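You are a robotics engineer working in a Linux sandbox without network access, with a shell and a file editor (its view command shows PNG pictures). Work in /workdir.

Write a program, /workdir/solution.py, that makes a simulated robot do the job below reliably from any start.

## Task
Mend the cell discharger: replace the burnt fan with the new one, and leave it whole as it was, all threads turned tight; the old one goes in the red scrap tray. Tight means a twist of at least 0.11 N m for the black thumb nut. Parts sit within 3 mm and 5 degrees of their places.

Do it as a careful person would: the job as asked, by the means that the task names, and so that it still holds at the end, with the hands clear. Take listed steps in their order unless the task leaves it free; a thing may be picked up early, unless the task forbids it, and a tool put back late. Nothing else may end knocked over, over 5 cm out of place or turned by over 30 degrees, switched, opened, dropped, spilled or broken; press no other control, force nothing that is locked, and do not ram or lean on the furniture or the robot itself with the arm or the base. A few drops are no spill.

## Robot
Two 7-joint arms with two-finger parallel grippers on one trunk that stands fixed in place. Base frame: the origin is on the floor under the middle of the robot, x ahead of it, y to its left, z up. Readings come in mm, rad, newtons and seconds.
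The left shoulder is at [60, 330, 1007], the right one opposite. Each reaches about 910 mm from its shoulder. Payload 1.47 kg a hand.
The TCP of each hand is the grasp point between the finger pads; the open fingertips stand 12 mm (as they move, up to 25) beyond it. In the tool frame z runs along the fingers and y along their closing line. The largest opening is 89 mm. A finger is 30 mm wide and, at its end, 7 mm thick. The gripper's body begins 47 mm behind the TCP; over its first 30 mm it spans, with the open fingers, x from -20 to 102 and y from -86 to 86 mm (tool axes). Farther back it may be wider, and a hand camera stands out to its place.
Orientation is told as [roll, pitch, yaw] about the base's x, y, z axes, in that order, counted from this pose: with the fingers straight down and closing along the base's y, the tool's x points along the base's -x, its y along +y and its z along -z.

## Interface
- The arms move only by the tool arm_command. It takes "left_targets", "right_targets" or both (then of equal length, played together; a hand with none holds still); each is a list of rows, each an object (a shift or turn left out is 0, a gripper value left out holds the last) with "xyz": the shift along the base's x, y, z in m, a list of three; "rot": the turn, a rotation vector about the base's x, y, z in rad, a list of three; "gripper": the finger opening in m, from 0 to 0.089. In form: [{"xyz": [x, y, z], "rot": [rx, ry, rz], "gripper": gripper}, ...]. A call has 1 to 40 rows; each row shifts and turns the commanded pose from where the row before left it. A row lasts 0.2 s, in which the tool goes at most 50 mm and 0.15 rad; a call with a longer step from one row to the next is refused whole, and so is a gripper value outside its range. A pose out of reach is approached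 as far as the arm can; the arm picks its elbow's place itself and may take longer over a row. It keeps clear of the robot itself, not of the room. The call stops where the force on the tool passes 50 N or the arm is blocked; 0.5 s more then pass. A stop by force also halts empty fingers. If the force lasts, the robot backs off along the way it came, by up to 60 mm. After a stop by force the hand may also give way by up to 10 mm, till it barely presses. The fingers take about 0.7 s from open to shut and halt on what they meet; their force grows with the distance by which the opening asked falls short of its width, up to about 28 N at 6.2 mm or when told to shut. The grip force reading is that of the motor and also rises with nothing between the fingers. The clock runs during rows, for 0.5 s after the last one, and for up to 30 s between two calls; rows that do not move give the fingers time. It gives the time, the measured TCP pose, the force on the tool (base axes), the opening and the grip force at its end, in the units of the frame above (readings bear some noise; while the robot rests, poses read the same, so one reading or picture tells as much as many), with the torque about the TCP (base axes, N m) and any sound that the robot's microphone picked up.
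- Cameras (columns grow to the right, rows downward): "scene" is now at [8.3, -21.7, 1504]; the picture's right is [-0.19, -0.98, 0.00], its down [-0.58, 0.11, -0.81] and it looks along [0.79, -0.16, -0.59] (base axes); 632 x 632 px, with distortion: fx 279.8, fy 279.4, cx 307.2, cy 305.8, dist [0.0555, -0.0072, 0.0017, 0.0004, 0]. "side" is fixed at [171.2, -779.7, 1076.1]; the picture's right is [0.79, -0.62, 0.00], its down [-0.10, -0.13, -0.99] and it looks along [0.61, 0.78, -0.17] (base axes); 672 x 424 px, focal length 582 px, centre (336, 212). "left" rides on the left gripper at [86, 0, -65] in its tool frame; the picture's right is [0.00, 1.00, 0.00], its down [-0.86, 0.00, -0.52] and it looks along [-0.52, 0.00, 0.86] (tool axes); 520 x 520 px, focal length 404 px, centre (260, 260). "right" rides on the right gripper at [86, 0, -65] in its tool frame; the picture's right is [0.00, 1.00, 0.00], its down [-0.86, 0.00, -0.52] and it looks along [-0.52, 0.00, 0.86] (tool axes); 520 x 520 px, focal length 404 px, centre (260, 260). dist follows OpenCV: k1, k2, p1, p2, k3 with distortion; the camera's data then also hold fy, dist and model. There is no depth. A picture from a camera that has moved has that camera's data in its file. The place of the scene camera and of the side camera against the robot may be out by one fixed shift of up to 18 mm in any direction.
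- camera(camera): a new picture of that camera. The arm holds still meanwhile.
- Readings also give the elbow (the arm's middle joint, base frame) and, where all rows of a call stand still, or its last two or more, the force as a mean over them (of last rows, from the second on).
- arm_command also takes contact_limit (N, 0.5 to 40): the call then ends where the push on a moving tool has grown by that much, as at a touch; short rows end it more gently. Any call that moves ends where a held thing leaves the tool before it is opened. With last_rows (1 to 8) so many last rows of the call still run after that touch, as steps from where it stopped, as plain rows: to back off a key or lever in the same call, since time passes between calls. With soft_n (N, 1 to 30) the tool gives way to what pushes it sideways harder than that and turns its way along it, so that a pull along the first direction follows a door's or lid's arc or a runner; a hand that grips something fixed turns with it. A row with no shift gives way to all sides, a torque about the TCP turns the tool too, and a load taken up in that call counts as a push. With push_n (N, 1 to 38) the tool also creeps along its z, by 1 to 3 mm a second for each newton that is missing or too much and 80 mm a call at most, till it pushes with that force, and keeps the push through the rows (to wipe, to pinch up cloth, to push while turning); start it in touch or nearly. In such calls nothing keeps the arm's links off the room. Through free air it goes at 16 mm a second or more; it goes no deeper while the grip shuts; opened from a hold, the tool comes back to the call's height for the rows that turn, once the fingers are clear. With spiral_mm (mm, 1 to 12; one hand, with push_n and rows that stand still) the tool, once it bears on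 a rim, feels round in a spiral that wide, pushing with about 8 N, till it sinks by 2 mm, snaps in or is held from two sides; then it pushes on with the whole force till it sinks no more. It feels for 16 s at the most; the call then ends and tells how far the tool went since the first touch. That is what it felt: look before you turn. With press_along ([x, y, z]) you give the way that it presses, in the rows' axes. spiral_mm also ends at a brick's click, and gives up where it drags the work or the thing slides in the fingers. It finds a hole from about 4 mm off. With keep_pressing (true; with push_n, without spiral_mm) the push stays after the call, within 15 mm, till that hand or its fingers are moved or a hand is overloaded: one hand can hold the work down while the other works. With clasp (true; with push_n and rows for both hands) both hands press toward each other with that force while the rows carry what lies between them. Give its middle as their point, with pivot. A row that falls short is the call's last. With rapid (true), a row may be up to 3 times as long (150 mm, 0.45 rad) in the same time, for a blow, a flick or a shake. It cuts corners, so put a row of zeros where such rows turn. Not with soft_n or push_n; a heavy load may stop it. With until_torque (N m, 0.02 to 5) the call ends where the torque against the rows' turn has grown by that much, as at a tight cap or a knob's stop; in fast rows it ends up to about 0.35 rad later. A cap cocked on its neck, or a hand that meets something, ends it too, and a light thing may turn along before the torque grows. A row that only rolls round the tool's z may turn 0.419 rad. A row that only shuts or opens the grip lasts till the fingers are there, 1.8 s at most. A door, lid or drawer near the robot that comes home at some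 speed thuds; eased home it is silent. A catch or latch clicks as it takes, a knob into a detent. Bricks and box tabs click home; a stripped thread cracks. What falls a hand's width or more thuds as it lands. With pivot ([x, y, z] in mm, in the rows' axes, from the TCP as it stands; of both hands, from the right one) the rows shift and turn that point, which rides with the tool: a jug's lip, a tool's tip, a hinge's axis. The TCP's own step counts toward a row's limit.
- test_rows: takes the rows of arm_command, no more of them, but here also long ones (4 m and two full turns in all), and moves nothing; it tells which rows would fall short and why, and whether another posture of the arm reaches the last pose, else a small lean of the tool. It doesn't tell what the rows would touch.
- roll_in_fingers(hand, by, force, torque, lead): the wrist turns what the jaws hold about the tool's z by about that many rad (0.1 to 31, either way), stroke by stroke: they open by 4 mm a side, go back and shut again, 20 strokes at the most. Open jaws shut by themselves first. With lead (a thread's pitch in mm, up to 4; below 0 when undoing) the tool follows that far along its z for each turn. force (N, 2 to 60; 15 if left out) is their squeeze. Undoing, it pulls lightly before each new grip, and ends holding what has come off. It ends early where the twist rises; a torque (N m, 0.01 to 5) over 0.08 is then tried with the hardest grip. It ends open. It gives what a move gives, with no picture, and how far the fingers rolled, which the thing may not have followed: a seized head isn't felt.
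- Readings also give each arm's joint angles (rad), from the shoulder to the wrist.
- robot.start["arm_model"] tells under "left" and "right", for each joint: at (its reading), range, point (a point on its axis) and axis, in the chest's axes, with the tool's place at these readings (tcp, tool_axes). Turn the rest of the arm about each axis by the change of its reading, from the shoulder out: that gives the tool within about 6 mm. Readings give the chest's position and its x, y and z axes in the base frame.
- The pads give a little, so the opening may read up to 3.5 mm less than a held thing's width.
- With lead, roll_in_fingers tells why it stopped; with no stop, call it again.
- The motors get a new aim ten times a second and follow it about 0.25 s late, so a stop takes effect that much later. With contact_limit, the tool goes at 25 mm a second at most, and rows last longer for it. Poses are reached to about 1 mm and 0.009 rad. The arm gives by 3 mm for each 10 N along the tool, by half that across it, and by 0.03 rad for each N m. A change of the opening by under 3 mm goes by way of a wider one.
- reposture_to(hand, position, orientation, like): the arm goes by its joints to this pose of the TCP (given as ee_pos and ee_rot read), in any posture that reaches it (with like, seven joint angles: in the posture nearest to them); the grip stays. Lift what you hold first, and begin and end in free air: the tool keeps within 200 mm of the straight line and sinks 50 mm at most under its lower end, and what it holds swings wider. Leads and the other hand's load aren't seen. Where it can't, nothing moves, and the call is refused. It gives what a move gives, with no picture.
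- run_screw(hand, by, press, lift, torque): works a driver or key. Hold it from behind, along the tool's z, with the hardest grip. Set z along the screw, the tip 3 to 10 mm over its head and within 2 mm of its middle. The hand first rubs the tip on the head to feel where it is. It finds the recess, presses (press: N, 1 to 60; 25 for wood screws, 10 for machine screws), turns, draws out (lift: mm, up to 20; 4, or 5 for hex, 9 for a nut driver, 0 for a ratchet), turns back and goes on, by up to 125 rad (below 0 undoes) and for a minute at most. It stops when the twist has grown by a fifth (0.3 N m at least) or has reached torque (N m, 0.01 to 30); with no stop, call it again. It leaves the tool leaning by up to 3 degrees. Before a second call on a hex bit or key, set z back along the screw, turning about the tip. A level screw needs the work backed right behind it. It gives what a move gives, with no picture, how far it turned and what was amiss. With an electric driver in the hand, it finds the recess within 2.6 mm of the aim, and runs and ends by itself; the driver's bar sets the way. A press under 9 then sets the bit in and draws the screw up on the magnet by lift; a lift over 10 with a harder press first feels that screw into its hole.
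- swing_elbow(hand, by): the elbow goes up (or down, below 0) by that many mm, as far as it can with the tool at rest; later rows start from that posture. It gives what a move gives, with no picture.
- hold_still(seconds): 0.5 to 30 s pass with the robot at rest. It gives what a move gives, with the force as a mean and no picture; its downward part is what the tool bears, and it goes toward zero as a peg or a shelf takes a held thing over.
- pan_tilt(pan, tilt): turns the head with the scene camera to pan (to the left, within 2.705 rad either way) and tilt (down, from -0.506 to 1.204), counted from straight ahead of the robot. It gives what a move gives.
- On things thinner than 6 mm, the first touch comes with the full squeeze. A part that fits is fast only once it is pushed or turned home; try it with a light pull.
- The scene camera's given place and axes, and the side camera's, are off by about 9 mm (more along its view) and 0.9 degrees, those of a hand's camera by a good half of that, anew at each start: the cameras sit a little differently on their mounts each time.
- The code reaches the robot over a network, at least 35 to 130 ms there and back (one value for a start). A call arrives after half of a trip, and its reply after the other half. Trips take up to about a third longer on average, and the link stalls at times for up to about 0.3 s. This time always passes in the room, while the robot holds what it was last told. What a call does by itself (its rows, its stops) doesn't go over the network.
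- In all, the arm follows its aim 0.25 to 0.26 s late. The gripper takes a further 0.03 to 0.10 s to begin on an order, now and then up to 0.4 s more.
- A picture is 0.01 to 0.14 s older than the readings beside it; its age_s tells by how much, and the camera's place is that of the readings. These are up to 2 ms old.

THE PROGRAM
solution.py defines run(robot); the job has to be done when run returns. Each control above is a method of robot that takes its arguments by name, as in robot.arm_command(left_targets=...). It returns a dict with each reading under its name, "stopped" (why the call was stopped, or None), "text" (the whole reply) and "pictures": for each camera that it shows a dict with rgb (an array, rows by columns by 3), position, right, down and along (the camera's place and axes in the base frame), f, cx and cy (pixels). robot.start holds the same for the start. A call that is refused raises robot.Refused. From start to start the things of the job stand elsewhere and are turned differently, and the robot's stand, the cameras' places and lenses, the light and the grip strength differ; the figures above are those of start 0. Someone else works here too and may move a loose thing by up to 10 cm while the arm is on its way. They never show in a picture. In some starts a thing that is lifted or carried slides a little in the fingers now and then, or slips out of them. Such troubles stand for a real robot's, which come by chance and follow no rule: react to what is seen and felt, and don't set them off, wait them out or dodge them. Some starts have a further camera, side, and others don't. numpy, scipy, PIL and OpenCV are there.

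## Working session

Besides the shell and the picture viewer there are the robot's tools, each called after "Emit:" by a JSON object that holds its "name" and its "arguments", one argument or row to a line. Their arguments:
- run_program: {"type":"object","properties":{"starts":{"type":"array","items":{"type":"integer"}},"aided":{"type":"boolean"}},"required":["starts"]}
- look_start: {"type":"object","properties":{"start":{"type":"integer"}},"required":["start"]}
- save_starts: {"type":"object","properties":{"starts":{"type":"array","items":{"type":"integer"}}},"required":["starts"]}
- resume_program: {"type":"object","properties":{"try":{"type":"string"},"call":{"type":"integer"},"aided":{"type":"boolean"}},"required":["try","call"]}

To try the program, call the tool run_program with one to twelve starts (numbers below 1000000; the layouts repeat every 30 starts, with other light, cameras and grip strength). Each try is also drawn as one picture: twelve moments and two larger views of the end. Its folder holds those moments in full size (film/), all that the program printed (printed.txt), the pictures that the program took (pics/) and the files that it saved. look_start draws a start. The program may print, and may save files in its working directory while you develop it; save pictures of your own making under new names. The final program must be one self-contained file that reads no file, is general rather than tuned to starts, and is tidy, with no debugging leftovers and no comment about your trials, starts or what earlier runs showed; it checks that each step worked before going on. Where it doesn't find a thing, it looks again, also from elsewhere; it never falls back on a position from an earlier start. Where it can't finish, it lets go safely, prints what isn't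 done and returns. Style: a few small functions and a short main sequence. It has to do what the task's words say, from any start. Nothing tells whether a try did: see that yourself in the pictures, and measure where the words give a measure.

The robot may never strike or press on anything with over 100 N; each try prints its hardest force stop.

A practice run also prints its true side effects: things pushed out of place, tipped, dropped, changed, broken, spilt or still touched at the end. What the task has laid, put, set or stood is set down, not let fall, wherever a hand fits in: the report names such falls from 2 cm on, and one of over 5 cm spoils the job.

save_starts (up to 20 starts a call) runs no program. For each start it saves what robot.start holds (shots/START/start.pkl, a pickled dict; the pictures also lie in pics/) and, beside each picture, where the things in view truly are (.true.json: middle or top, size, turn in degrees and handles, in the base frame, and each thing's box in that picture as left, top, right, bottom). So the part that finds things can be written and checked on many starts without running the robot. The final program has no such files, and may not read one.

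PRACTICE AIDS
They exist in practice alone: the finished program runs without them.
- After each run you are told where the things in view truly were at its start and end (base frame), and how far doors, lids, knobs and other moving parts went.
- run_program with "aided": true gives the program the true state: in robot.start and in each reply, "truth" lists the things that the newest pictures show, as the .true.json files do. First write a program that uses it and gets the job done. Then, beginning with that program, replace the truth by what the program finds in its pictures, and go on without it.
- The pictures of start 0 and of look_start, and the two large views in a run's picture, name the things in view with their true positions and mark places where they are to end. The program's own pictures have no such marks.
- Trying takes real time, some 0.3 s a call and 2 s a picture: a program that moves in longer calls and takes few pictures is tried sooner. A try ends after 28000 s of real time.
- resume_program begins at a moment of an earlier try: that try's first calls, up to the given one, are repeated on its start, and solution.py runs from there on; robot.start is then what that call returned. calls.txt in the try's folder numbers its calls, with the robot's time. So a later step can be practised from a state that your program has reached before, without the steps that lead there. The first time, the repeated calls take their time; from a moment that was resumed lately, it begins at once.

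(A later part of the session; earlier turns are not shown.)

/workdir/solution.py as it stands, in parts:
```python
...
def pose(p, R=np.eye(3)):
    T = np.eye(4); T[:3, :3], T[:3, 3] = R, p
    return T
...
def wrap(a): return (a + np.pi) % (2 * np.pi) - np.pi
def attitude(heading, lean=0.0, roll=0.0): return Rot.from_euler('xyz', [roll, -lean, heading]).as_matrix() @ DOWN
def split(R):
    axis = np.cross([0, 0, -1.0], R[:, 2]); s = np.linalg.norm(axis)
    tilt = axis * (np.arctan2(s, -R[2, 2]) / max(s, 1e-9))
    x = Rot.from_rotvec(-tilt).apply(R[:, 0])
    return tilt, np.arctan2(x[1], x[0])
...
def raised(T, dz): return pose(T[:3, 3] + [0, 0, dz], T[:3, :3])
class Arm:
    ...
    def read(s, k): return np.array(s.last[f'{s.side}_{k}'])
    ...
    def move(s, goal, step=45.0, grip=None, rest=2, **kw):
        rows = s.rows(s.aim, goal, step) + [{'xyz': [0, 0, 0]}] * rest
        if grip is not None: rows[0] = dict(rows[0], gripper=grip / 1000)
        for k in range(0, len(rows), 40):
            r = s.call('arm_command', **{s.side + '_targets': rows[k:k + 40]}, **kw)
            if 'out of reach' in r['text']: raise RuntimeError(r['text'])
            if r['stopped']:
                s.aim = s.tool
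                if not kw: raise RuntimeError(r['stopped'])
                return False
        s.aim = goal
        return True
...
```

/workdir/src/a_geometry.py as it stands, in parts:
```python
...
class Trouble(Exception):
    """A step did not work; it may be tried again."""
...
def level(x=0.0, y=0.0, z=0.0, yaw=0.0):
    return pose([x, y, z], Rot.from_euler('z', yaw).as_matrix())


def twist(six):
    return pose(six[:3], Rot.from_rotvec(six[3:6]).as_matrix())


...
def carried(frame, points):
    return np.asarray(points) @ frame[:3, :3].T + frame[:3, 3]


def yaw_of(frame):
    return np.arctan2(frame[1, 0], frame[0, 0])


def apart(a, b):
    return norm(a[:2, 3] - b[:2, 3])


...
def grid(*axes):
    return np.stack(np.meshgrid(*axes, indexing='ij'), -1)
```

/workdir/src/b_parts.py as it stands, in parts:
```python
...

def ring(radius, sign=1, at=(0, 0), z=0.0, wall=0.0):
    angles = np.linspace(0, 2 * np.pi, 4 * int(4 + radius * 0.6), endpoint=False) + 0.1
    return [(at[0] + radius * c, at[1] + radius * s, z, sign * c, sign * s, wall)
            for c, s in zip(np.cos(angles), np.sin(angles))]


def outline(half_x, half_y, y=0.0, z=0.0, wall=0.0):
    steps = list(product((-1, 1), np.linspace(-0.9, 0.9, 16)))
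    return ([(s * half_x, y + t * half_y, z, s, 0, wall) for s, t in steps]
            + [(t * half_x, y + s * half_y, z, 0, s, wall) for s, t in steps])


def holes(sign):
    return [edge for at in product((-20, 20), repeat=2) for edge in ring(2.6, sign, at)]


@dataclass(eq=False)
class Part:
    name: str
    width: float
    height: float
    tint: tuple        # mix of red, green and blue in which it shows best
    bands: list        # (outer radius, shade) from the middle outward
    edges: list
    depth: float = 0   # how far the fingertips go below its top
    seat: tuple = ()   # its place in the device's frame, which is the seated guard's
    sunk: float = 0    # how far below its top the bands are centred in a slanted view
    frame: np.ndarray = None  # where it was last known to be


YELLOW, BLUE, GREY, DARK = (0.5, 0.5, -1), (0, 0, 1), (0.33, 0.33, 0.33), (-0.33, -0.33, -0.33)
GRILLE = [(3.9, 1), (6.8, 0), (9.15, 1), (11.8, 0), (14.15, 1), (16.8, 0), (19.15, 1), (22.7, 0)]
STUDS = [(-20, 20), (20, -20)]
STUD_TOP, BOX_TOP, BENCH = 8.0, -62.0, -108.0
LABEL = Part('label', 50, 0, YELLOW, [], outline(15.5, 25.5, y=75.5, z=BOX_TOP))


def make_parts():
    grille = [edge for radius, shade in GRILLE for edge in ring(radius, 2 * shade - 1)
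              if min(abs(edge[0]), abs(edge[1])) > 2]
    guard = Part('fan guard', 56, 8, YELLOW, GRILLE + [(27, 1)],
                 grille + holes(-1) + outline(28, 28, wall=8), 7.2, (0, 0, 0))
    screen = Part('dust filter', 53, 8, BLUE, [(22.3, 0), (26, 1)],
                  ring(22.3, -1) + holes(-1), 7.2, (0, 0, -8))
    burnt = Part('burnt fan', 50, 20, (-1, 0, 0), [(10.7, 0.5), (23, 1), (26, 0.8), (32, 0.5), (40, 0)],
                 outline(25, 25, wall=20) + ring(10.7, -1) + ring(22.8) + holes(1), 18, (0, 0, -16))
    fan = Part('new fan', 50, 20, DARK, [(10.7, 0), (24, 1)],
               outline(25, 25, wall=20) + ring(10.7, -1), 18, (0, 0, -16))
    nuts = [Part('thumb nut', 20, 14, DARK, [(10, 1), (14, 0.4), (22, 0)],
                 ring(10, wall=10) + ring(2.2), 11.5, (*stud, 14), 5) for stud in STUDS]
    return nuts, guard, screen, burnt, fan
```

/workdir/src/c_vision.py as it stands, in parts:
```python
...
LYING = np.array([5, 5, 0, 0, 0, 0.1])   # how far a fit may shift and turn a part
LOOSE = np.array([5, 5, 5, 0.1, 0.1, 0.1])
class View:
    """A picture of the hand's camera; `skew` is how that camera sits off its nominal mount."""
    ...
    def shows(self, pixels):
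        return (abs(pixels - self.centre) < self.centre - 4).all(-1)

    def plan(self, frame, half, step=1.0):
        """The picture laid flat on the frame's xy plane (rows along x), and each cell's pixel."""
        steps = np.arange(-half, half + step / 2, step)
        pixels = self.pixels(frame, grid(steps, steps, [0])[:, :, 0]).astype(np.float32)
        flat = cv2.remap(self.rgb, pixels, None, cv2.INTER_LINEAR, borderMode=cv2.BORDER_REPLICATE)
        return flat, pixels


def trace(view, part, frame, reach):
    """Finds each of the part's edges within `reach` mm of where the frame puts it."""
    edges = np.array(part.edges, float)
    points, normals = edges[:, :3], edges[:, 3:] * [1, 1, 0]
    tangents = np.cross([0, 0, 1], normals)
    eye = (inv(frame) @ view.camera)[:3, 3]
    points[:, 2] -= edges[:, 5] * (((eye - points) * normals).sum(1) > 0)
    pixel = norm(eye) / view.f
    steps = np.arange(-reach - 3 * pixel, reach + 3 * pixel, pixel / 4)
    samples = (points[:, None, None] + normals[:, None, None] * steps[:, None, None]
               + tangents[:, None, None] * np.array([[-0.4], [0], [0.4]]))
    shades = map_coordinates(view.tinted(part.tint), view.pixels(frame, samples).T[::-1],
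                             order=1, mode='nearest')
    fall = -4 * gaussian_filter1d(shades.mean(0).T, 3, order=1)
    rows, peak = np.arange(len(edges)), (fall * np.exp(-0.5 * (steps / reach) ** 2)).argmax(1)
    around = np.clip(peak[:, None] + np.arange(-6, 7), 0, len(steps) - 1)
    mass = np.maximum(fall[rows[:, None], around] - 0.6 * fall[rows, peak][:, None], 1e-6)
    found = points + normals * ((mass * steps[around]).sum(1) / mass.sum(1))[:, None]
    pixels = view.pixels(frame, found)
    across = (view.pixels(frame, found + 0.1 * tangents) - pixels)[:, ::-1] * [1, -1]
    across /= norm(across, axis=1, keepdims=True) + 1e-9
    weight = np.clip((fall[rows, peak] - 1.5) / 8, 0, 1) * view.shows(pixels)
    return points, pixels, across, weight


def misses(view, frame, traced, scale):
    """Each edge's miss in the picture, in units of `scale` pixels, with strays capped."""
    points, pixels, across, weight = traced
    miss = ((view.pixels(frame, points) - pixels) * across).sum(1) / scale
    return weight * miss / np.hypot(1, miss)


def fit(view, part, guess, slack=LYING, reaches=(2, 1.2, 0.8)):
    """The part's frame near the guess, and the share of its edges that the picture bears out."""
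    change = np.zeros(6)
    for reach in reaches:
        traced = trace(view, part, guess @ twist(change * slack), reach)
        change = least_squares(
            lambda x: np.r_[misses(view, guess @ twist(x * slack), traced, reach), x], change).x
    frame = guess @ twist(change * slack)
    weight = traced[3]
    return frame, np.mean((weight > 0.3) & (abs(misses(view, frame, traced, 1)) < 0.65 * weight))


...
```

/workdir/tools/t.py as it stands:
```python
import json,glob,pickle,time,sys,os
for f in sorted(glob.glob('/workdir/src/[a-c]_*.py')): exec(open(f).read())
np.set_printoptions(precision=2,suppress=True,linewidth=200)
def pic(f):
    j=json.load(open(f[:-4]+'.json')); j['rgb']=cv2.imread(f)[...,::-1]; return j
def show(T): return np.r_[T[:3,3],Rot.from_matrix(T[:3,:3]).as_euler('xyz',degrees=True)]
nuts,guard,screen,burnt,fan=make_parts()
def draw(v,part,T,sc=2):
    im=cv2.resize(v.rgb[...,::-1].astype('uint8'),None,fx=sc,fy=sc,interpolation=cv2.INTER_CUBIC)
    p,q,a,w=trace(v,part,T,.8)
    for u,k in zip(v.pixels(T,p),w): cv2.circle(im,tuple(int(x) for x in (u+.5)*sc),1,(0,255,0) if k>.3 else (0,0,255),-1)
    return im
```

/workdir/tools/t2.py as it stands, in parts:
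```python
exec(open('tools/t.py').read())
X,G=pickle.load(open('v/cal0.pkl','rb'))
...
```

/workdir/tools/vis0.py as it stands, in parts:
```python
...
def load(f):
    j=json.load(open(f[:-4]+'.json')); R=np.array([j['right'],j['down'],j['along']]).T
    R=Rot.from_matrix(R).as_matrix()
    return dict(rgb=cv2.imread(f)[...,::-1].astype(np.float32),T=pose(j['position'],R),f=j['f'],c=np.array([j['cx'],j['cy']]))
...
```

```bash
cd /workdir && python - <<'EOF'
p='src/b_parts.py'; s=open(p).read()
s=s[:s.index("@dataclass")]+'''@dataclass(eq=False)
class Thing:
    name: str
    width: float
    height: float
    tint: tuple               # mix of red, green and blue in which it shows best
    bands: list               # (outer radius, shade) from the middle outward
    edges: list
    seat: np.ndarray = None   # its place in the device's frame, which is the seated guard's
    depth: float = 0          # how far the fingertips go below its top
    blur: float = 0           # how far its bands may lie off in a slanted view
    turns: int = 4            # symmetry of its edges
    frame: np.ndarray = None  # where it was last known to be


YELLOW, BLUE, RED, DARK = (0.5, 0.5, -1), (0, 0, 1), (1, -1.5, 0.5), (-0.5, -0.3, -0.2)
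GRILLE = [(3.9, 1), (6.8, 0), (9.15, 1), (11.8, 0), (14.15, 1), (16.8, 0), (19.15, 1), (22.7, 0)]
BARS = [edge for radius, shade in GRILLE for edge in ring(radius, 2 * shade - 1)
        if min(abs(edge[0]), abs(edge[1])) > 2]
STUD_TOP, BOX_TOP, BENCH = 8.0, -62.0, -108.0
THREAD, PITCH = 4.3, 0.7


class Things:
    def __init__(self):
        self.guard = Thing('fan guard', 56, 8, YELLOW, GRILLE + [(27, 1)],
                           BARS + holes(-1) + outline(28, 28, wall=8), level(), depth=7.2)
        self.filter = Thing('dust filter', 53, 8, BLUE, [(22.3, 0), (26, 1)],
                            ring(22.3, -1) + holes(-1), level(z=-8), depth=7.2)
        self.burnt = Thing('burnt fan', 50, 20, DARK,
                           [(10.7, 0.5), (23, 1), (26, 0.8), (32, 0.5), (40, 0)],
                           outline(25, 25, wall=20) + ring(10.7, -1) + ring(22.8) + holes(1),
                           level(z=-16), depth=18)
        self.fan = Thing('new fan', 50, 20, DARK, [(10.7, 0), (24, 1)],
                         outline(25, 25, wall=20) + ring(10.7, -1), level(z=-16), depth=18)
        self.nuts = [Thing('thumb nut', 20, 14, DARK, [(10, 1), (14, 0.4), (22, 0)],
                           ring(10, wall=10) + ring(2.2), level(x, -x, 14), depth=11.5, blur=5,
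                           turns=1000) for x in (20, -20)]
        self.label = Thing('discharger', 30, 0, YELLOW, [(15, 1), (25, 0.5), (32, 0)],
                           outline(15, 25), level(0, 75, -61), blur=3, turns=2)
        self.tray = Thing('scrap tray', 110, 28, RED, [(55, 1), (70, 0.6), (90, 0)],
                          outline(55, 65, wall=20), blur=6, turns=2)
        self.parts = [*self.nuts, self.guard, self.filter, self.burnt, self.fan]


'''
s=s.replace("def outline(half_x, half_y, y=0.0, z=0.0, wall=0.0):","def outline(half_x, half_y, wall=0.0):")
s=s.replace("[(s * half_x, y + t * half_y, z, s, 0, wall)","[(s * half_x, t * half_y, 0, s, 0, wall)").replace("[(t * half_x, y + s * half_y, z, 0, s, wall)","[(t * half_x, s * half_y, 0, 0, s, wall)")
s=s.replace("at=(0, 0), z=0.0, wall","at=(0, 0), wall").replace("radius * s, z, sign","radius * s, 0, sign").replace("np.linspace(-0.9, 0.9, 16)","np.linspace(-0.85, 0.85, 16)")
open(p,'w').write(s)
p='src/c_vision.py'; s=open(p).read()
s=s[:s.index("def fit(")]+'''def fit(view, thing, guess, slack=LYING, reach=2.0):
    """The thing's frame near the guess, and the share of its edges that the picture bears out."""
    change = np.zeros(6)
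    for reach in np.geomspace(reach, 0.8, 3 + int(reach / 3)):
        traced = trace(view, thing, guess @ twist(change * slack), reach)
        change = least_squares(
            lambda x: np.r_[misses(view, guess @ twist(x * slack), traced, reach), x], change).x
    frame, weight = guess @ twist(change * slack), traced[3]
    return frame, np.mean((weight > 0.3) & (abs(misses(view, frame, traced, 1)) < 0.7 * weight))


def blobs(view, thing, around, radius):
    """Places on a level plane where the thing's round pattern shows, the likeliest first."""
    outer, shades = np.array(thing.bands).T
    size = int(outer[-1])
    distance = norm(grid(*[np.arange(-size, size + 1.0)] * 2), axis=-1)
    window = np.float32(distance <= size)
    pattern = np.float32(np.r_[shades, 0][np.searchsorted(outer, distance)])
    pattern = (pattern - pattern[window > 0].mean()) * window
    flat, pixels = view.plan(raised(level(*around[:3, 3]), -thing.blur), radius + size)
    flat = flat @ np.float32(thing.tint)
    mean, power = (cv2.filter2D(flat ** n, -1, window / window.sum()) for n in (1, 2))
    score = cv2.filter2D(flat, -1, pattern) / np.sqrt(np.maximum(power - mean ** 2, 0) + 100)
    score = (score * view.shows(pixels))[size:-size, size:-size] / norm(pattern) / norm(window)
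    peaks = np.argwhere((score > 0.25) & (score == cv2.dilate(score, np.ones((15, 15)))))
    peaks = sorted(peaks, key=lambda peak: -score[tuple(peak)])[:5]
    return [around[:3, 3] + [*(peak - radius), 0] for peak in peaks]


def sightings(view, thing, around, radius, slack=LYING):
    """Fits of the thing, lying about level with `around` and within `radius` of it."""
    for place in blobs(view, thing, around, radius):
        turns = np.arange(-np.pi, np.pi, 0.3) / thing.turns
        frame = max((level(*place, yaw_of(around) + turn) for turn in turns[::1 + thing.turns // 9]),
                    key=lambda turned: trace(view, thing, turned, 0.7 + thing.blur)[3].sum())
        yield fit(view, thing, frame, slack, 2 + thing.blur)


def best(fits, least=0.5):
    """The frame that is borne out best, or None."""
    frame, share = max(fits, key=lambda found: found[1], default=(None, 0))
    return frame if share >= least else None


def read_fan(view, frame):
    """The fan's frame turned so that its print stands as the burnt fan's did."""
    x, y = np.moveaxis(grid(*[np.arange(-8, 8.1, 0.25)] * 2), -1, 0)
    inside = np.hypot(x, y) < 8.5
    lines = (abs(x - 2.6) < 1.6) & (abs(y) < 7.3) | (abs(x + 4) < 2) & (abs(y) < 5.5)
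    turns = [frame @ level(yaw=k * np.pi / 2) for k in range(4)]
    return min(turns, key=lambda turned: np.corrcoef(
        view.plan(turned, 8, 0.25)[0].sum(-1)[inside], lines[inside])[0, 1])


def calibrate(views, guard, frames):
    """The camera's skew and the guard's frame that explain all its fits together."""
    traces = [trace(view, guard, frame, 0.8) for view, frame in zip(views, frames)]
    own = [inv(view.told) @ frame for view, frame in zip(views, frames)]
    start = level(*frames[0][:3, 3], yaw_of(frames[0]))

    def cost(x, scale):
        seen = [view.told @ inv(view.told @ twist(x[:6])) @ start @ level(*x[6:]) for view in views]
        return np.concatenate([misses(*each, scale) for each in zip(views, seen, traces)])

    x = np.zeros(10)
    for scale in (30, 3, 1):
        x = least_squares(cost, x, args=(scale,), x_scale='jac').x
    if np.median(abs(cost(x, 1))) > 0.5:
        raise Trouble('the pictures of the guard do not agree')
    return twist(x[:6]), start @ level(*x[6:])


def bare_wood(views, centre, half, step):
    """Cells of the bench around `centre` that some view shows as bare wood."""
    wood = False
    plans = [view.plan(centre, half, step) for view in views]
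    seen = [view.shows(pixels) & ((pixels[..., 1] < 300) | (abs(pixels[..., 0] - 260) < 90))
            for view, (_, pixels) in zip(views, plans)]
    for (flat, _), valid in zip(plans, seen):
        red, green, blue = np.log(cv2.blur(flat, (3, 3)) + 4).transpose(2, 0, 1)
        warm = valid & (red - blue > 0.12) & (red - blue < 0.8) & (red > green)
        light = warm & (green >= np.percentile(green[warm], 65))
        warmth, shade = red - blue - np.median((red - blue)[light]), green - np.median(green[light])
        wood |= warm & (warmth > -0.13) & (warmth < 0.2) & (shade > -0.33)
    return cv2.morphologyEx(np.uint8(wood), cv2.MORPH_OPEN, np.ones((7, 7)))


'''
s=s.replace("def trace(view, part, frame, reach)","def trace(view, thing, frame, reach)").replace("part.edges","thing.edges").replace("part.tint","thing.tint").replace("the part's edges","the thing's edges")
s=s.replace("    own = [inv(view.told) @ frame for view, frame in zip(views, frames)]\n","")
open(p,'w').write(s)
p='tools/t.py'; s=open(p).read(); s=s.replace("nuts,guard,screen,burnt,fan=make_parts()","K=Things(); nuts,guard,screen,burnt,fan=K.nuts,K.guard,K.filter,K.burnt,K.fan"); open(p,'w').write(s)
EOF
cat > src/d_hand.py <<'EOF'
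# ---------------------------------------------------------------- the hand

SHOULDER = np.array([60.0, -330.0, 1007.0])
STILL = {'xyz': [0, 0, 0]}


def bearing(frame):
    return np.arctan2(*(frame[:2, 3] - SHOULDER[:2])[::-1])


def tilt_and_heading(frame):
    """Splits tool axes into a turn about the vertical and a tilt (rotation vector) after it."""
    axis = np.cross([0, 0, -1], frame[:3, 2])
    tilt = axis * np.arctan2(norm(axis), -frame[2, 2]) / max(norm(axis), 1e-9)
    return tilt, yaw_of(Rot.from_rotvec(-tilt).as_matrix() @ frame[:3, :3])


def fingertip(opening):
    """How far the fingertips stand beyond the TCP."""
    return np.sqrt(55 ** 2 - (opening / 2 - 9.5) ** 2) - 30


def grasp(part, lean=0.0):
    """The tool's pose in the frame of the part that it holds."""
    axes = attitude(0, lean)
    return pose([0, 0, 15 * np.sin(lean) - part.depth] - axes[:, 2] * fingertip(part.width), axes)


def in_reach(tool):
    wrist = carried(tool, [0, 0, -230])
    turn = wrap(bearing(pose(wrist)) - tilt_and_heading(tool)[1])
    return norm(wrist - SHOULDER) < 712 and abs(turn) < 2.7


def clearance(tool, opening, points):
    """The gap between the points and the hand, whose shape is taken as a few boxes."""
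    side = opening / 2
    boxes = np.array([[-16, 16, side + 10, 0, 24], [-20, 20, side + 30, -47, 0],
                      [-25, 25, 88, -100, -45], [0, 104, 40, -100, -45],
                      [-50, 50, 50, -190, -77], [-120, 120, 120, -320, -190]])
    x, y, z = carried(inv(tool), points).T[..., None]
    back, front, wide, top, bottom = boxes.T
    return np.max([back - x, x - front, abs(y) - wide, top - z, z - bottom], axis=0).min()


class Hand:
    def __init__(self, robot):
        self.robot, self.reply, self.skew = robot, robot.start, np.eye(4)
        self.held = None  # the part in the fingers
        self.hold = None  # its frame in the tool's

    def reading(self, name):
        return np.array(self.reply['right_' + name])

    @property
    def tool(self):
        turn = Rot.from_euler('xyz', self.reading('ee_rot')).as_matrix()
        return pose(self.reading('ee_pos'), turn @ attitude(np.pi))

    def look(self):
        return View(self.robot.camera(camera='right')['pictures']['right'], self.skew)

    def call(self, control, **arguments):
        """Runs a control, keeps track of the held part and tells why the call stopped."""
        try:
            self.reply = getattr(self.robot, control)(**arguments)
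        except self.robot.Refused as refusal:
            raise Trouble(f'the robot refused: {refusal}') from None
        part = self.held
        if part:
            part.frame = self.tool @ self.hold
            if self.reading('opening') < part.width - 8:
                self.held = None
                raise Trouble(f'the {part.name} left the fingers')
        return self.reply['stopped']

    def rows(self, start, goal, step):
        """Rows along a straight line; the wrist turns the way in which its last joint has room."""
        (tilt, heading), (goal_tilt, goal_heading) = map(tilt_and_heading, (start, goal))
        shift, tip, turn = goal[:3, 3] - start[:3, 3], goal_tilt - tilt, wrap(goal_heading - heading)
        if abs(turn) > 0.2:
            joint = self.reading('joint angles')[6] + bearing(goal) - bearing(start)
            turn = joint - wrap(joint - turn)
        tip, turn = tip * (norm(tip) > 0.012), turn * (abs(turn) > 0.005)
        count = int(max(norm(shift) / step, (abs(turn) + norm(tip)) / 0.14)) + 1
        stages = [Rot.from_rotvec(tilt + tip * share) * Rot.from_euler('z', turn * share)
                  for share in np.linspace(0, 1, count + 1)]
        return [{'xyz': (shift / count / 1000).tolist(), 'rot': (b * a.inv()).as_rotvec().tolist()}
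                for a, b in zip(stages, stages[1:])]

    def move(self, goal, step=40.0, opening=None, touch=None, start=None):
        """Goes to the goal. With `touch` (N) it stops at a touch and tells whether it did."""
        step = min(step, 20) if self.held else step
        rows = self.rows(self.tool if start is None else start, goal, step) + [STILL] * 2
        if opening:
            rows[0]['gripper'] = opening / 1000
        limit = {'contact_limit': touch} if touch else {}
        for first in range(0, len(rows), 40):
            stopped = self.call('arm_command', right_targets=rows[first:first + 40], **limit)
            if 'out of reach' in self.reply['text'] or stopped and not touch:
                raise Trouble(f'the arm fell short: {stopped or "out of reach"}')
            if stopped:
                return True
        return False

    def settle(self, goal, within=0.5):
        """Closes in on a near goal; the camera's pose reads more finely than the tool's."""
        for _ in range(5):
            now = self.look().tool
            miss = goal[:3, 3] - now[:3, 3]
            if norm(miss * [1, 1, 0.7]) < within:
                return
            self.move(pose(now[:3, 3] + 0.8 * miss, goal[:3, :3]), step=3, start=now)

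    def travel(self, goal, height, opening=None):
        """Up to the height, across, and down to the goal."""
        now = self.tool
        if now[2, 3] < height - 20:
            self.move(raised(now, height - now[2, 3]))
        self.move(raised(goal, max(height - goal[2, 3], 0)), opening=opening)
        if goal[2, 3] < height - 1:
            self.move(goal, step=25)

    def open(self, opening):
        self.held = None
        self.call('arm_command', right_targets=[{'gripper': opening / 1000}])

    def shut_on(self, part):
        self.call('arm_command', right_targets=[{'gripper': 0.0}])
        if not -4.5 < self.reading('opening') - part.width < 2.5:
            self.open(part.width + 14)
            raise Trouble(f'the fingers missed the {part.name}')

    def roll(self, by, torque=None):
        """Turns the nut between the fingers and tells why it stopped, or ''."""
        limit = {'torque': torque} if torque else {}
        return self.call('roll_in_fingers', hand='right', by=by, force=30,
                         lead=float(np.sign(by)) * PITCH, **limit) or ''

    def home(self):
        """To a place high over the near edge of the bench, with the elbow up."""
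        self.call('reposture_to', hand='right', position=[560, -250, 1000],
                  orientation=[0, 0, np.pi], like=[0.16, 0.1, 0, 1.8, 0, 1.25, 0.16])

    def clear_left_arm(self):
        way = np.array([330, 400, 1090]) - self.reply['left_ee_pos']
        count = int(norm(way) / 40) + 1
        self.call('arm_command', left_targets=[{'xyz': (way / count / 1000).tolist()}] * count)


EOF
cat > src/e_job.py <<'EOF'
# ---------------------------------------------------------------- the bench

SURVEY = [pose([640, y, 1050], attitude(0, 0.54)) for y in (-160, 60, -380)]
MAP_HALF, MAP_STEP = 440, 2
OVER_STACK = pose([0, 0, 38], attitude(0))


class Bench(Things):
    """What is known of the bench, and the ways of looking for things on it."""

    def __init__(self, robot):
        super().__init__()
        self.hand, self.device = Hand(robot), level(680, -120, 848)
        self.floor = self.room = self.slope = None

    def go(self, goal, opening=None):
        """Takes the hand to the goal by a way that clears the stack."""
        self.hand.travel(goal, self.device[2, 3] + 52, opening)

    def look_from(self, goal):
        self.go(goal, None if self.hand.held else 88)
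        return self.hand.look()

    def look_down_on(self, frame, height=55):
        """A picture from straight above the place, or as near to that as the arm reaches."""
        heading = bearing(frame)
        above = level(*frame[:2, 3], self.device[2, 3] + height, heading)
        poses = (above @ pose([-back, 0, 0], attitude(0, 0.54)) for back in range(70, 800, 20))
        return self.look_from(next(filter(in_reach, poses)))

    def lying(self, thing, frame, on=BENCH):
        """The frame set level on the bench, or on something else."""
        return level(*frame[:2, 3], self.device[2, 3] + on + thing.height, yaw_of(frame))

    def on_stack(self, part):
        x, y, z = (inv(self.device) @ part.frame)[:3, 3]
        return np.hypot(x, y) < 45 and z > -25

    def map_bench(self, views):
        """Notes the free room, and whatever stands behind the bare wood as a steep slope."""
        self.floor = level(*self.device[:2, 3], self.device[2, 3] + BENCH)
        wood = bare_wood(views, self.floor, MAP_HALF, MAP_STEP)
        self.room = cv2.distanceTransform(wood, cv2.DIST_L2, 5) * MAP_STEP
        steps = np.arange(-MAP_HALF, MAP_HALF + 1, MAP_STEP)
        far = maximum_filter1d(np.where(wood, steps[:, None], -MAP_HALF).max(0), 35)
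        self.slope = carried(self.floor, [(x + rise / 1.4, y, rise) for x, y in zip(far[::5], steps[::5])
                                          for rise in range(0, 270, 15) if x > 60])

    def obstacles(self, but):
        across = np.linspace(-1, 1, 9)
        solids = [(self.device, grid(55 * across, np.arange(-60, 111, 10), [BOX_TOP])),
                  (self.device, grid(29 * across, 29 * across, np.linspace(BOX_TOP, 14, 7))),
                  (self.tray.frame, np.array(self.tray.edges)[:, :3])]
        solids += [(part.frame, grid(across, across, [0]) * part.width / 2)
                   for part in self.parts if part is not but]
        return np.vstack([self.slope] + [carried(*solid).reshape(-1, 3) for solid in solids])

    def free_places(self, part):
        """Places on bare wood, with room for the fingers, the best first."""
        cells = np.argwhere(self.room[::5, ::5] > 20) * 5
        places = carried(self.floor, np.c_[cells * MAP_STEP - MAP_HALF, np.zeros(len(cells))])
        need = 22 + 0.42 * part.width
        margins = [self.room[tuple(cells.T)] - need - 5, 690 - norm((places - SHOULDER)[:, :2], axis=1)]
        margins += [norm(places[:, :2] - other.frame[:2, 3], axis=1) - need - 0.8 * other.width
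                    for other in self.parts if other is not part and not self.on_stack(other)]
        score = np.min(margins, axis=0).clip(max=12) - 0.04 * norm(places - self.floor[:3, 3], axis=1)
        return [level(*places[k]) for k in np.argsort(-score)[:300] if score[k] > -25]

    def fits_in(self, tool, part, points, gap=6):
        return in_reach(tool) and clearance(tool, part.width + 14, points) > gap

    def search(self, thing, heights):
        """Looks where the thing was last, then all over the bench, and then closely at it."""
        others = [part.frame for part in self.parts if part is not thing and part.frame is not None
                  and not self.on_stack(part)]

        def seen(view, around, radius):
            fits = [found for on in heights
                    for found in sightings(view, thing, self.lying(thing, around, on), radius)]
            return best((frame, share) for frame, share in fits
                        if all(apart(frame, other) > 15 for other in others))

        frame = None
        if thing.frame is not None:
            view = self.look_down_on(thing.frame, 55 + 3 * thing.height * (thing is self.tray))
            frame = seen(view, thing.frame, 130)
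        for goal in SURVEY + [goal @ level(-40, 70, yaw=0.5) for goal in SURVEY]:
            if frame is None:
                view = self.look_from(goal)
                rough = seen(view, view.camera, 260)
                if rough is not None:
                    view = self.look_down_on(rough, 55 + 3 * thing.height * (thing is self.tray))
                    frame = seen(view, rough, 25)
        if frame is None:
            raise Trouble(f'the {thing.name} is not to be seen')
        thing.frame = read_fan(view, frame) if thing is self.fan else frame

    def over_stack(self):
        """Brings the hand over the stack, takes the device's place from its label anew."""
        riders = [(part, inv(self.device) @ part.frame) for part in self.parts
                  if part is not self.hand.held and self.on_stack(part)]
        for _ in range(3):
            view = self.look_from(self.device @ OVER_STACK)
            self.label.frame = self.device @ self.label.seat
            frame = best([fit(view, self.label, self.label.frame, reach=6)])
            if frame is None:
                self.search(self.label, [self.label.seat[2, 3]])
            else:
                self.label.frame = frame
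            self.device = self.label.frame @ inv(self.label.seat)
            for part, place in riders:
                part.frame = self.device @ place
            if apart(view.tool, self.device) < 8:
                return view
        raise Trouble('the discharger does not stay put')

    def seated(self, part, within=1.5):
        """Whether a picture shows the part in its place on the device."""
        view = self.over_stack()
        seat = self.device @ part.seat
        frame = best([fit(view, part, seat)], 0.35)
        if frame is None or apart(frame, seat) > within:
            return False
        part.frame = seat if part in self.nuts else frame
        return True

    def find(self, part):
        if not (self.on_stack(part) and self.seated(part, 5)):
            self.search(part, [BENCH, BOX_TOP, part.seat[2, 3] - part.height])

    def check_hold(self, view):
        """Measures again how the part sits in the fingers, in case it slid."""
        hand, slack = self.hand, np.array([5, 1, 5, 0.01, 0.15, 0.01])
        expected = view.tool @ hand.hold
        frame, share = fit(view, hand.held, expected, slack)
        if share < 0.45:
            slides = product((-5, 0, 5), (-8, -4, 0, 4), (-0.25, 0, 0.25))
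            frame = best((fit(view, hand.held, expected @ twist([x, 0, z, 0, tilt, 0]), slack, 3)
                          for x, z, tilt in slides), 0.3)
        if frame is None:
            raise Trouble(f'the {hand.held.name} is not to be made out in the fingers')
        corners = np.array(hand.held.edges)[:, :3]
        if abs(view.pixels(frame, corners) - view.pixels(expected, corners)).max() > 1.5:
            hand.hold = inv(view.tool) @ frame


# ---------------------------------------------------------------- the steps

def survey(bench):
    """Finds the device, calibrates the camera on its guard, and maps the bench."""
    hand, guard = bench.hand, bench.guard
    hand.clear_left_arm()
    hand.home()
    views = [bench.look_from(goal) for goal in SURVEY]
    frame = best((found for view in views for found in sightings(
        view, guard, level(*view.camera[:2, 3], bench.device[2, 3]), 200, LOOSE)), 0.4)
    if frame is None:
        raise Trouble('the discharger is not to be seen')
    bench.device = level(*frame[:3, 3], yaw_of(frame))
    close, frames = [], []
    for turn, lean, roll in ((0, 0.5, 0), (1.2, 0.15, 0), (0.4, 0.2, -0.3), (-0.4, 0.2, 0.3),
                             (-1.2, 0.15, 0), (0, 0, 0)):
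        axes = attitude(turn, lean, roll)
        close.append(bench.look_from(bench.device @ pose(-60 * axes[:, 2], axes)))
        close[-1].camera = close[-1].told
        frames.append(best(sightings(close[-1], guard, bench.device, 25, LOOSE), 0.4))
        if frames[-1] is None:
            raise Trouble('the guard is not to be seen from close by')
    hand.skew, bench.device = calibrate(close, guard, frames)
    view = bench.look_from(bench.device @ OVER_STACK)
    bench.device = best([fit(view, guard, bench.device)], 0.4)
    label = best([fit(view, bench.label, bench.device @ bench.label.seat)])
    bench.label.seat = inv(bench.device) @ label
    for part in bench.parts[:-1]:
        part.frame = bench.device @ part.seat
    for view in views:
        view.camera = view.told @ hand.skew
    bench.map_bench(views)
    for thing in (bench.fan, bench.tray):
        thing.frame = best(found for view in views for found in sightings(
            view, thing, bench.lying(thing, view.camera), 260))
        if thing.frame is None:
            bench.search(thing, [BENCH])


def close_in(bench, part, lean):
    """Lowers the open fingers around the part, aiming again from just above it."""
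    hand, grip, stacked = bench.hand, grasp(part, lean), bench.on_stack(part)
    bench.go(raised(part.frame, part.depth + 12) @ grip, part.width + 14)
    if not stacked:
        frame = best([fit(hand.look(), part, part.frame, reach=3)], 0.35)
        if frame is None:
            raise Trouble(f'the {part.name} is no longer there')
        part.frame = frame
    hand.settle(raised(part.frame, part.depth + 5) @ grip, 1.5)
    if hand.move(part.frame @ grip, step=2.5, touch=4):
        hand.move(raised(hand.tool, 30))
        raise Trouble(f'something is in the way of the fingers at the {part.name}')
    hand.settle(part.frame @ grip, 0.7)


def unscrew(hand):
    for _ in range(5):
        if 'come off' in hand.roll(-31):
            return
    raise Trouble('the nut does not come off')


def lift(bench, part, lean=0.0):
    """Grips the part where it was found, notes how it sits in the fingers and lifts it."""
    hand, stacked = bench.hand, bench.on_stack(part)
    close_in(bench, part, lean)
    if stacked and part in bench.nuts:
        unscrew(hand)
        hand.held, hand.hold = part, inv(grasp(part))
    else:
        hand.shut_on(part)
        view = hand.look()
        frame = best([fit(view, part, part.frame, reach=4)], 0.3)
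        hand.held, hand.hold = part, inv(view.tool) @ (part.frame if frame is None else frame)
    top = bench.device[2, 3] + STUD_TOP + 6 + part.height if stacked else part.frame[2, 3] + 10
    hand.move(raised(hand.tool, top - (hand.tool @ hand.hold)[2, 3]), step=2.5)


def take(bench, part, leans=(0.0,)):
    """Gets the part into the fingers with one of these leans, by way of a handier place if need be."""
    if bench.hand.held is part:
        return
    bench.find(part)
    if bench.on_stack(part):
        part.frame = level(*part.frame[:3, 3], yaw_of(bench.device))
        return lift(bench, part, leans[0])
    points = bench.obstacles(part)
    turns = np.array([0, 1, -1, 2]) * np.pi / 2
    ways = list(product((6, 0, -8), leans + (0.0, 0.3, 0.55, 0.8), turns))
    ways.sort(key=lambda way: way[0] < 6 or way[1] not in leans or part is bench.fan and way[2] != 0)
    for gap, lean, turn in ways:
        frame = part.frame @ level(yaw=turn)
        if bench.fits_in(frame @ grasp(part, lean), part, points, gap):
            part.frame = frame
            lift(bench, part, lean)
            if lean in leans and not (part is bench.fan and turn):
                return
            park(bench, part, -turn * (part is bench.fan))
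            return take(bench, part, leans)
    raise Trouble(f'the hand cannot get at the {part.name}')


def set_down(bench, part, place):
    """Lowers the held part till it stands at the place, and lets go."""
    hand = bench.hand
    bench.go(raised(place, 32) @ inv(hand.hold))
    bench.check_hold(hand.look())
    goal = place @ inv(hand.hold)
    hand.move(raised(goal, 8), step=4, touch=4) or hand.move(raised(goal, -6), step=1.5, touch=3)
    if not hand.reply['stopped'] or hand.tool[2, 3] - goal[2, 3] > 4:
        hand.move(raised(hand.tool, 40))
        raise Trouble(f'the {part.name} does not stand where it should')
    hand.open(part.width + 10)
    hand.move(raised(hand.tool, 30), step=8)


def park(bench, part, upright=0.0):
    """Sets the held part on a free place at which it can be taken from straight above."""
    hand, points = bench.hand, bench.obstacles(part)
    headings = yaw_of(bench.device) + np.array([0, 0.6, -0.6, 1.2, -1.2])
    for place, heading in product(bench.free_places(part), headings):
        place = bench.lying(part, place @ level(yaw=heading))
        tools = place @ inv(hand.hold), place @ level(yaw=upright) @ grasp(part)
        if all(bench.fits_in(tool, part, points, 12) for tool in tools):
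            return set_down(bench, part, place)
    raise Trouble(f'there is no room for the {part.name}')


def take_off(bench, part):
    take(bench, part)
    park(bench, part)
    if part in bench.nuts:
        bench.go(pose(raised(bench.floor, 200)[:3, 3] * [0.85, 1, 1], bench.hand.tool[:3, :3]))
        bench.hand.home()


def scrap(bench, part):
    """Lays the burnt fan in the tray; the leaning hand reaches farther."""
    hand, tray = bench.hand, bench.tray
    take(bench, part, (0.6, 0.3, 0.8))
    bench.search(tray, [BENCH])
    points, middle = bench.obstacles(part), bench.lying(part, tray.frame, BENCH + 4)[:3, 3]
    for tilt, back, turn in product((0, 0.2, 0.4), (0, 10, 18), (0, 0.3, -0.3, 0.6, -0.6, 1, -1)):
        place = level(*middle, bearing(tray.frame) + turn) @ twist([-back, 0, 24 * tilt, 0, -tilt, 0])
        if bench.fits_in(place @ inv(hand.hold), part, points, 0):
            set_down(bench, part, place)
            bench.search(part, [BENCH + 4])
            if apart(part.frame, tray.frame) > 45:
                raise Trouble('the burnt fan is not in the tray')
            return
    raise Trouble('the tray is out of reach')


def slip_on(bench, part, short=0.0):
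    """Lowers the held part over the studs, to `short` mm above its seat, and lets go."""
    hand = bench.hand
    bench.check_hold(bench.over_stack())
    goal = raised(bench.device @ part.seat, short) @ inv(hand.hold)
    over = raised(goal, STUD_TOP + 3 + part.height - part.seat[2, 3] - short)
    hand.move(over)
    hand.settle(over, 0.45)
    hand.move(raised(goal, -2), step=1.5, touch=3)
    if hand.tool[2, 3] - goal[2, 3] > 1.5:
        hand.call('arm_command', right_targets=[STILL] * 5, push_n=8, spiral_mm=3)
    if hand.tool[2, 3] - goal[2, 3] > 1.5:
        hand.move(raised(hand.tool, over[2, 3] + 2 - hand.tool[2, 3]), step=2.5)
        raise Trouble(f'the {part.name} does not go onto the studs')
    hand.open(part.width + 12)


def put_on(bench, part):
    take(bench, part)
    slip_on(bench, part)
    bench.hand.move(raised(bench.hand.tool, 30), step=8)
    if not bench.seated(part):
        raise Trouble(f'the {part.name} does not sit in its place')


def screw_on(bench, nut):
    hand = bench.hand
    take(bench, nut)
    slip_on(bench, nut, THREAD)
    hand.settle(raised(bench.device @ nut.seat, THREAD + 0.5) @ grasp(nut))
    tight = any('torque asked for' in hand.roll(31, 0.15) for _ in range(4))
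    if tight:
        hand.roll(0.8, 0.2)
    hand.move(raised(hand.tool, 25), step=8)
    hand.home()
    if not (bench.seated(nut) and tight):
        raise Trouble('the nut is not screwed down tight')


def persist(step, *arguments, tries=5):
    """Runs a step; after trouble it begins anew from what it then finds."""
    for left in reversed(range(tries)):
        try:
            return step(*arguments)
        except Trouble as trouble:
            print(f'{step.__name__}: {trouble}')
            if not left:
                raise


def withdraw(bench):
    """Sets down whatever is still held and takes the hand away."""
    hand = bench.hand
    try:
        if hand.held:
            persist(park, bench, hand.held, tries=2)
        hand.move(raised(hand.tool, max(910 - hand.tool[2, 3], 0)), step=15)
        hand.home()
    except Trouble as trouble:
        print(f'withdraw: {trouble}')


def run(robot):
    bench = Bench(robot)
    steps = [(survey,), *((take_off, part) for part in (*bench.nuts, bench.guard, bench.filter)),
             (scrap, bench.burnt), *((put_on, part) for part in (bench.fan, bench.filter, bench.guard)),
             *((screw_on, nut) for nut in bench.nuts)]
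    try:
        while steps:
            persist(steps[0][0], bench, *steps[0][1:])
            steps.pop(0)
        print('The fan is replaced.')
    except Trouble:
        print('Not done:', ', '.join(' '.join([step.__name__, *(part.name for part in parts)])
                                     for step, *parts in steps))
    withdraw(bench)
EOF
cat > src/z_dev.py <<'EOF'


# ======== development logging
import re as _re, traceback as _tb, inspect as _ins, time as _time
np.set_printoptions(precision=2, suppress=True, linewidth=250)
def log(*a):
    with open('log.txt', 'a') as f: print(*a, file=f)
def _show(T): return None if T is None else np.r_[T[:3, 3], Rot.from_matrix(T[:3, :3]).as_euler('xyz', degrees=True)]
def _who(): return '>'.join([f.function for f in _ins.stack(0)[2:9] if f.function[0] not in '_<' and f.function not in ('persist', 'run', 'call')][:4][::-1])
_N = [0, 0]
_call0, _look0, _best0, _check0, _persist0, _run0, _over0 = Hand.call, Hand.look, best, Bench.check_hold, persist, run, Bench.over_stack
def _call(s, control, **kw):
    try: return _call0(s, control, **kw)
    finally:
        r = s.reply; _N[0] += 1
        ex = [_re.sub(r'the force on the tool changed.*', 'touch', l)[:220] for l in r['text'].split('\n') if not l.startswith(('left_', 'right_', 'chest', 'head', 'time_s', 'strokes'))]
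        log(f'#{_N[0]}', _who(), *[f'{a}={b}' for a, b in kw.items() if a in ('contact_limit', 'by', 'torque', 'push_n')], r['right_ee_pos'], r['right_ee_rot'], 'F', r['right_ft_force'], 'o', r['right_opening'], 'j', r['right_joint angles'][2], r['right_joint angles'][6], 't', r['time_s'], *ex)
def _look(s):
    v = _look0(s); _N[0] += 1; _N[1] += 1; log(f'#{_N[0]}', _who(), f'PIC{_N[1]}', v.tool[:3, 3]); return v
def best(fits, least=0.5):
    fits = sorted(fits, key=lambda f: -f[1]); log('   FIT', _who(), *[f'{_show(f[0])} s{f[1]:.2f}' for f in fits[:1]], [round(float(f[1]), 2) for f in fits[1:3]]); return _best0(fits, least)
def _check(s, view):
    h = s.hand; old = h.hold
    f, sh = fit(view, h.held, view.tool @ old, np.array([5, 1, 5, 0.01, 0.15, 0.01]))
    log('   HOLD', h.held.name, _show(inv(view.tool @ old) @ f), f's{sh:.2f}')
    _check0(s, view)
    if h.hold is not old: log('   SLID', h.held.name, _show(inv(old) @ h.hold))
def _over(s):
    v = _over0(s); log('   DEVICE', _show(s.device)); return v
def persist(step, *a, **k):
    log('==STEP', step.__name__, *[p.name for p in a[1:]])
    def w(*a):
        try: return step(*a)
        except Trouble as t: log('!!TROUBLE', t); raise
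    w.__name__ = step.__name__
    r = _persist0(w, *a, **k)
    if step is survey:
        b = a[0]; log('   SKEW', _show(b.hand.skew), 'label', _show(b.label.seat))
        cv2.imwrite('room.png', np.uint8(np.clip(b.room * 3 + 60 * (b.room > 0), 0, 255))[::-1, ::-1])
        import pickle; pickle.dump(dict(skew=b.hand.skew, device=b.device, label=b.label.seat, room=b.room, slope=b.slope, floor=b.floor, fan=b.fan.frame, tray=b.tray.frame), open('state.pkl', 'wb'))
        if DEV == 'survey': raise KeyboardInterrupt
    return r
Hand.call, Hand.look, Bench.check_hold, Bench.over_stack = _call, _look, _check, _over
def run(robot):
    try: _run0(robot)
    except KeyboardInterrupt: pass
    except Exception: log(_tb.format_exc()); print(_tb.format_exc()[-400:])
EOF
cat > tools/build.sh <<'EOF'
#!/bin/bash
cd /workdir
cat src/[a-e]_*.py > solution.py
if [ -n "$1" ]; then cat src/z_dev.py >> solution.py; echo "DEV = '$1'" >> solution.py; fi
python -c "import solution" && wc -l solution.py
EOF
chmod +x tools/build.sh; tools/build.sh survey
cat > tools/t4.py <<'EOF'
exec(open('tools/t.py').read())
X,G=pickle.load(open('v/cal0.pkl','rb'))
V=lambda n,r='011_start0':View(pic(f'runs/{r}/pics/{n:03d}_right.png'),X)
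for part,at,ns in ((K.tray,(703,132,768),(219,221,226)),(K.label,(682,-8,787),(163,173,217,230)),(burnt,(676,-82,832),(205,207)),(burnt,(695,126,764),(224,226)),(nuts[0],(600,-260,754),(181,183,201,203,228))):
    for n in ns:
        v=V(n); t=time.time(); o=list(sightings(v,part,level(*at),120)); t=time.time()-t
        o.sort(key=lambda c:-c[1])
        print(part.name,n,'%.1fs'%t,*['%s s%.2f |'%(show(c[0])[[0,1,5]],c[1]) for c in o[:3]])
for n in (236,239):
    v=V(n); print(show(read_fan(v,best(sightings(v,fan,level(793,-269,760),50)))))
EOF
python tools/t4.py
```

```text
851 solution.py
scrap tray 219 0.4s [734.68 146.19 -67.08] s0.20 |
scrap tray 221 0.4s [735.83 146.57 -66.38] s0.14 |
scrap tray 226 0.7s [702.62 132.07 -67.39] s0.50 | [747.52 150.68 -68.32] s0.20 | [721.24 182.67  74.39] s0.05 |
discharger 163 0.9s [682.05  -7.44  -4.51] s1.00 | [666.58 -62.65  -4.65] s0.48 | [663.74 -99.06  -4.5 ] s0.48 |
discharger 173 1.0s [681.89  -7.63  -4.51] s1.00 | [ 632.58 -110.9    -5.  ] s0.44 | [630.13 -32.12  26.77] s0.22 |
discharger 217 1.1s [682.29  -3.02  -4.38] s0.64 | [652.17 -73.68 -37.2 ] s0.20 | [617.21  47.71  29.73] s0.14 |
discharger 230 0.8s [682.37  -7.14  -4.52] s1.00 | [692.47 -65.28  -4.42] s0.41 | [691.77 -74.08  -4.36] s0.39 |
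burnt fan 205 1.6s [676.12 -82.58  -4.95] s0.52 | [ 714.5  -101.19   42.95] s0.13 | [594.75  11.44 -25.64] s0.10 |
burnt fan 207 1.3s [676.33 -82.67  -4.51] s0.75 | [ 699.23 -194.33  -12.97] s0.11 | [ 704.22 -105.79  -16.39] s0.10 |
burnt fan 224 2.0s [728.83 177.47  22.63] s0.17 | [753.09 119.24  22.56] s0.16 | [681.65 157.02  15.48] s0.14 |
burnt fan 226 1.1s [695.21 126.13  31.73] s0.79 | [728.28 176.55  22.55] s0.28 | [678.62  89.3   22.67] s0.27 |
thumb nut 181 0.7s [ 606.02 -262.18   -0.19] s0.28 | [ 669.25 -185.92   -0.18] s0.28 | [ 660.45 -300.73   -0.19] s0.18 |
thumb nut 183 0.7s [ 599.53 -259.87  -11.  ] s1.00 | [ 601.32 -330.6   -10.32] s1.00 | [ 565.41 -342.16   -0.18] s0.32 |
thumb nut 201 0.7s [ 601.   -330.73   12.34] s0.90 | [ 670.53 -290.11   -0.18] s0.18 | [ 558.46 -276.77   -0.19] s0.13 |
thumb nut 203 0.7s [ 601.   -330.8    11.18] s1.00 | [ 599.08 -259.9   -11.49] s1.00 | [ 580.53 -225.55   -0.19] s0.25 |
thumb nut 228 0.5s [ 599.98 -260.48  -11.35] s1.00 | [ 601.72 -331.2    -0.18] s1.00 | [ 564.75 -194.12   -0.19] s0.32 |
[ 793.44 -268.87  760.      0.      0.    165.53]
[ 793.91 -268.99  760.      0.      0.    165.42]
```

```bash
cd /workdir && python - <<'EOF'
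def sub(p,*pairs):
    s=open(p).read()
    for a,b in pairs:
        assert s.count(a)==1,(p,a,s.count(a)); s=s.replace(a,b)
    open(p,'w').write(s)
open('tools/sub.py','w').write('''def sub(p,*pairs):
    s=open(p).read()
    for a,b in pairs:
        assert s.count(a)==1,(p,a,s.count(a)); s=s.replace(a,b)
    open(p,'w').write(s)
''')
sub('src/b_parts.py',("""        self.tray = Thing('scrap tray', 110, 28, RED, [(55, 1), (70, 0.6), (90, 0)],
                          outline(55, 65, wall=20), blur=6, turns=2)
""","""        self.tray = Thing('scrap tray', 110, 28, (), [], outline(55, 65))
"""),("YELLOW, BLUE, RED, DARK = (0.5, 0.5, -1), (0, 0, 1), (1, -1.5, 0.5),","YELLOW, BLUE, DARK = (0.5, 0.5, -1), (0, 0, 1),"))
sub('src/c_vision.py',("def best(fits","""def tray_sightings(view, tray, around, radius):
    \"\"\"Red patches of the tray's size; the less of that size shows, the lower their share.\"\"\"
    half = radius + 90
    flat, pixels = view.plan(raised(level(*around[:3, 3]), -10), half)
    red = np.uint8(view.shows(pixels) & (flat[..., 0] > 1.7 * flat[..., 1:].max(-1) + 8))
    for patch in cv2.findContours(red.T.copy(), cv2.RETR_EXTERNAL, cv2.CHAIN_APPROX_SIMPLE)[0]:
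        (x, y), sides, angle = cv2.minAreaRect(patch)
        if cv2.contourArea(patch) > 3000:
            yaw = np.radians(angle + 90 * (sides[0] > sides[1]))
            yield (level(*around[:3, 3]) @ level(x - half, y - half, 0, yaw),
                   1 - norm(np.sort(sides) - [114, 134]) / 40)


def best(fits"""))
sub('src/e_job.py',("""frame, height=55):
        \"\"\"A picture from straight above the place, or as near to that as the arm reaches.\"\"\"
        heading = bearing(frame)
        above = level(*frame[:2, 3], self.device[2, 3] + height, heading)
        poses = (above @ pose([-back, 0, 0], attitude(0, 0.54)) for back in range(70, 800, 20))
""","""frame):
        \"\"\"A picture straight down, with the place clear of the fingers if the arm reaches so far.\"\"\"
        above = level(*frame[:2, 3], self.device[2, 3] + 70, bearing(frame))
        poses = (above @ pose([-back, 0, 0], attitude(0, 0.54)) for back in range(110, 900, 20))
"""),
("""        def seen(view, around, radius):
            fits = [found for on in heights
                    for found in sightings(view, thing, self.lying(thing, around, on), radius)]
            return best((frame, share) for frame, share in fits
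                        if all(apart(frame, other) > 15 for other in others))
""","""        finder = tray_sightings if thing is self.tray else sightings

        def seen(view, around, radius, least=0.55):
            fits = [found for on in heights
                    for found in finder(view, thing, self.lying(thing, around, on), radius)]
            return best(((frame, share) for frame, share in fits if thing is self.tray
                         or all(apart(frame, other) > 15 for other in others)), least)
"""),
("self.look_down_on(thing.frame, 55 + 3 * thing.height * (thing is self.tray))","self.look_down_on(thing.frame)"),
("self.look_down_on(rough, 55 + 3 * thing.height * (thing is self.tray))","self.look_down_on(rough)"),
("rough = seen(view, view.camera, 260)","rough = seen(view, view.camera, 260, 0.4)"),
("self.label.frame, reach=6)])","self.label.frame, reach=6)], 0.65)"),
("""    for thing in (bench.fan, bench.tray):
        thing.frame = best(found for view in views for found in sightings(
""","""    for thing, finder in ((bench.fan, sightings), (bench.tray, tray_sightings)):
        thing.frame = best(found for view in views for found in finder(
"""))
EOF
tools/build.sh survey; cat > tools/t4.py <<'EOF'
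exec(open('tools/t.py').read())
X,G=pickle.load(open('v/cal0.pkl','rb'))
V=lambda n,r='011_start0':View(pic(f'runs/{r}/pics/{n:03d}_right.png'),X)
for n in (219,221,226): print([(show(a),b) for a,b in tray_sightings(V(n),K.tray,level(703,132,768),130)])
EOF
python tools/t4.py
```

```text
864 solution.py
[(array([726.14, 142.27, 768.  ,   0.  ,   0.  ,  22.62]), np.float64(0.0641409605149178))]
[(array([707.26, 134.48, 768.  ,   0.  ,   0.  , 112.62]), np.float64(0.7710811667522045))]
[(array([701.8 , 132.24, 768.  ,   0.  ,   0.  , 112.69]), np.float64(0.9854143322794863))]
```

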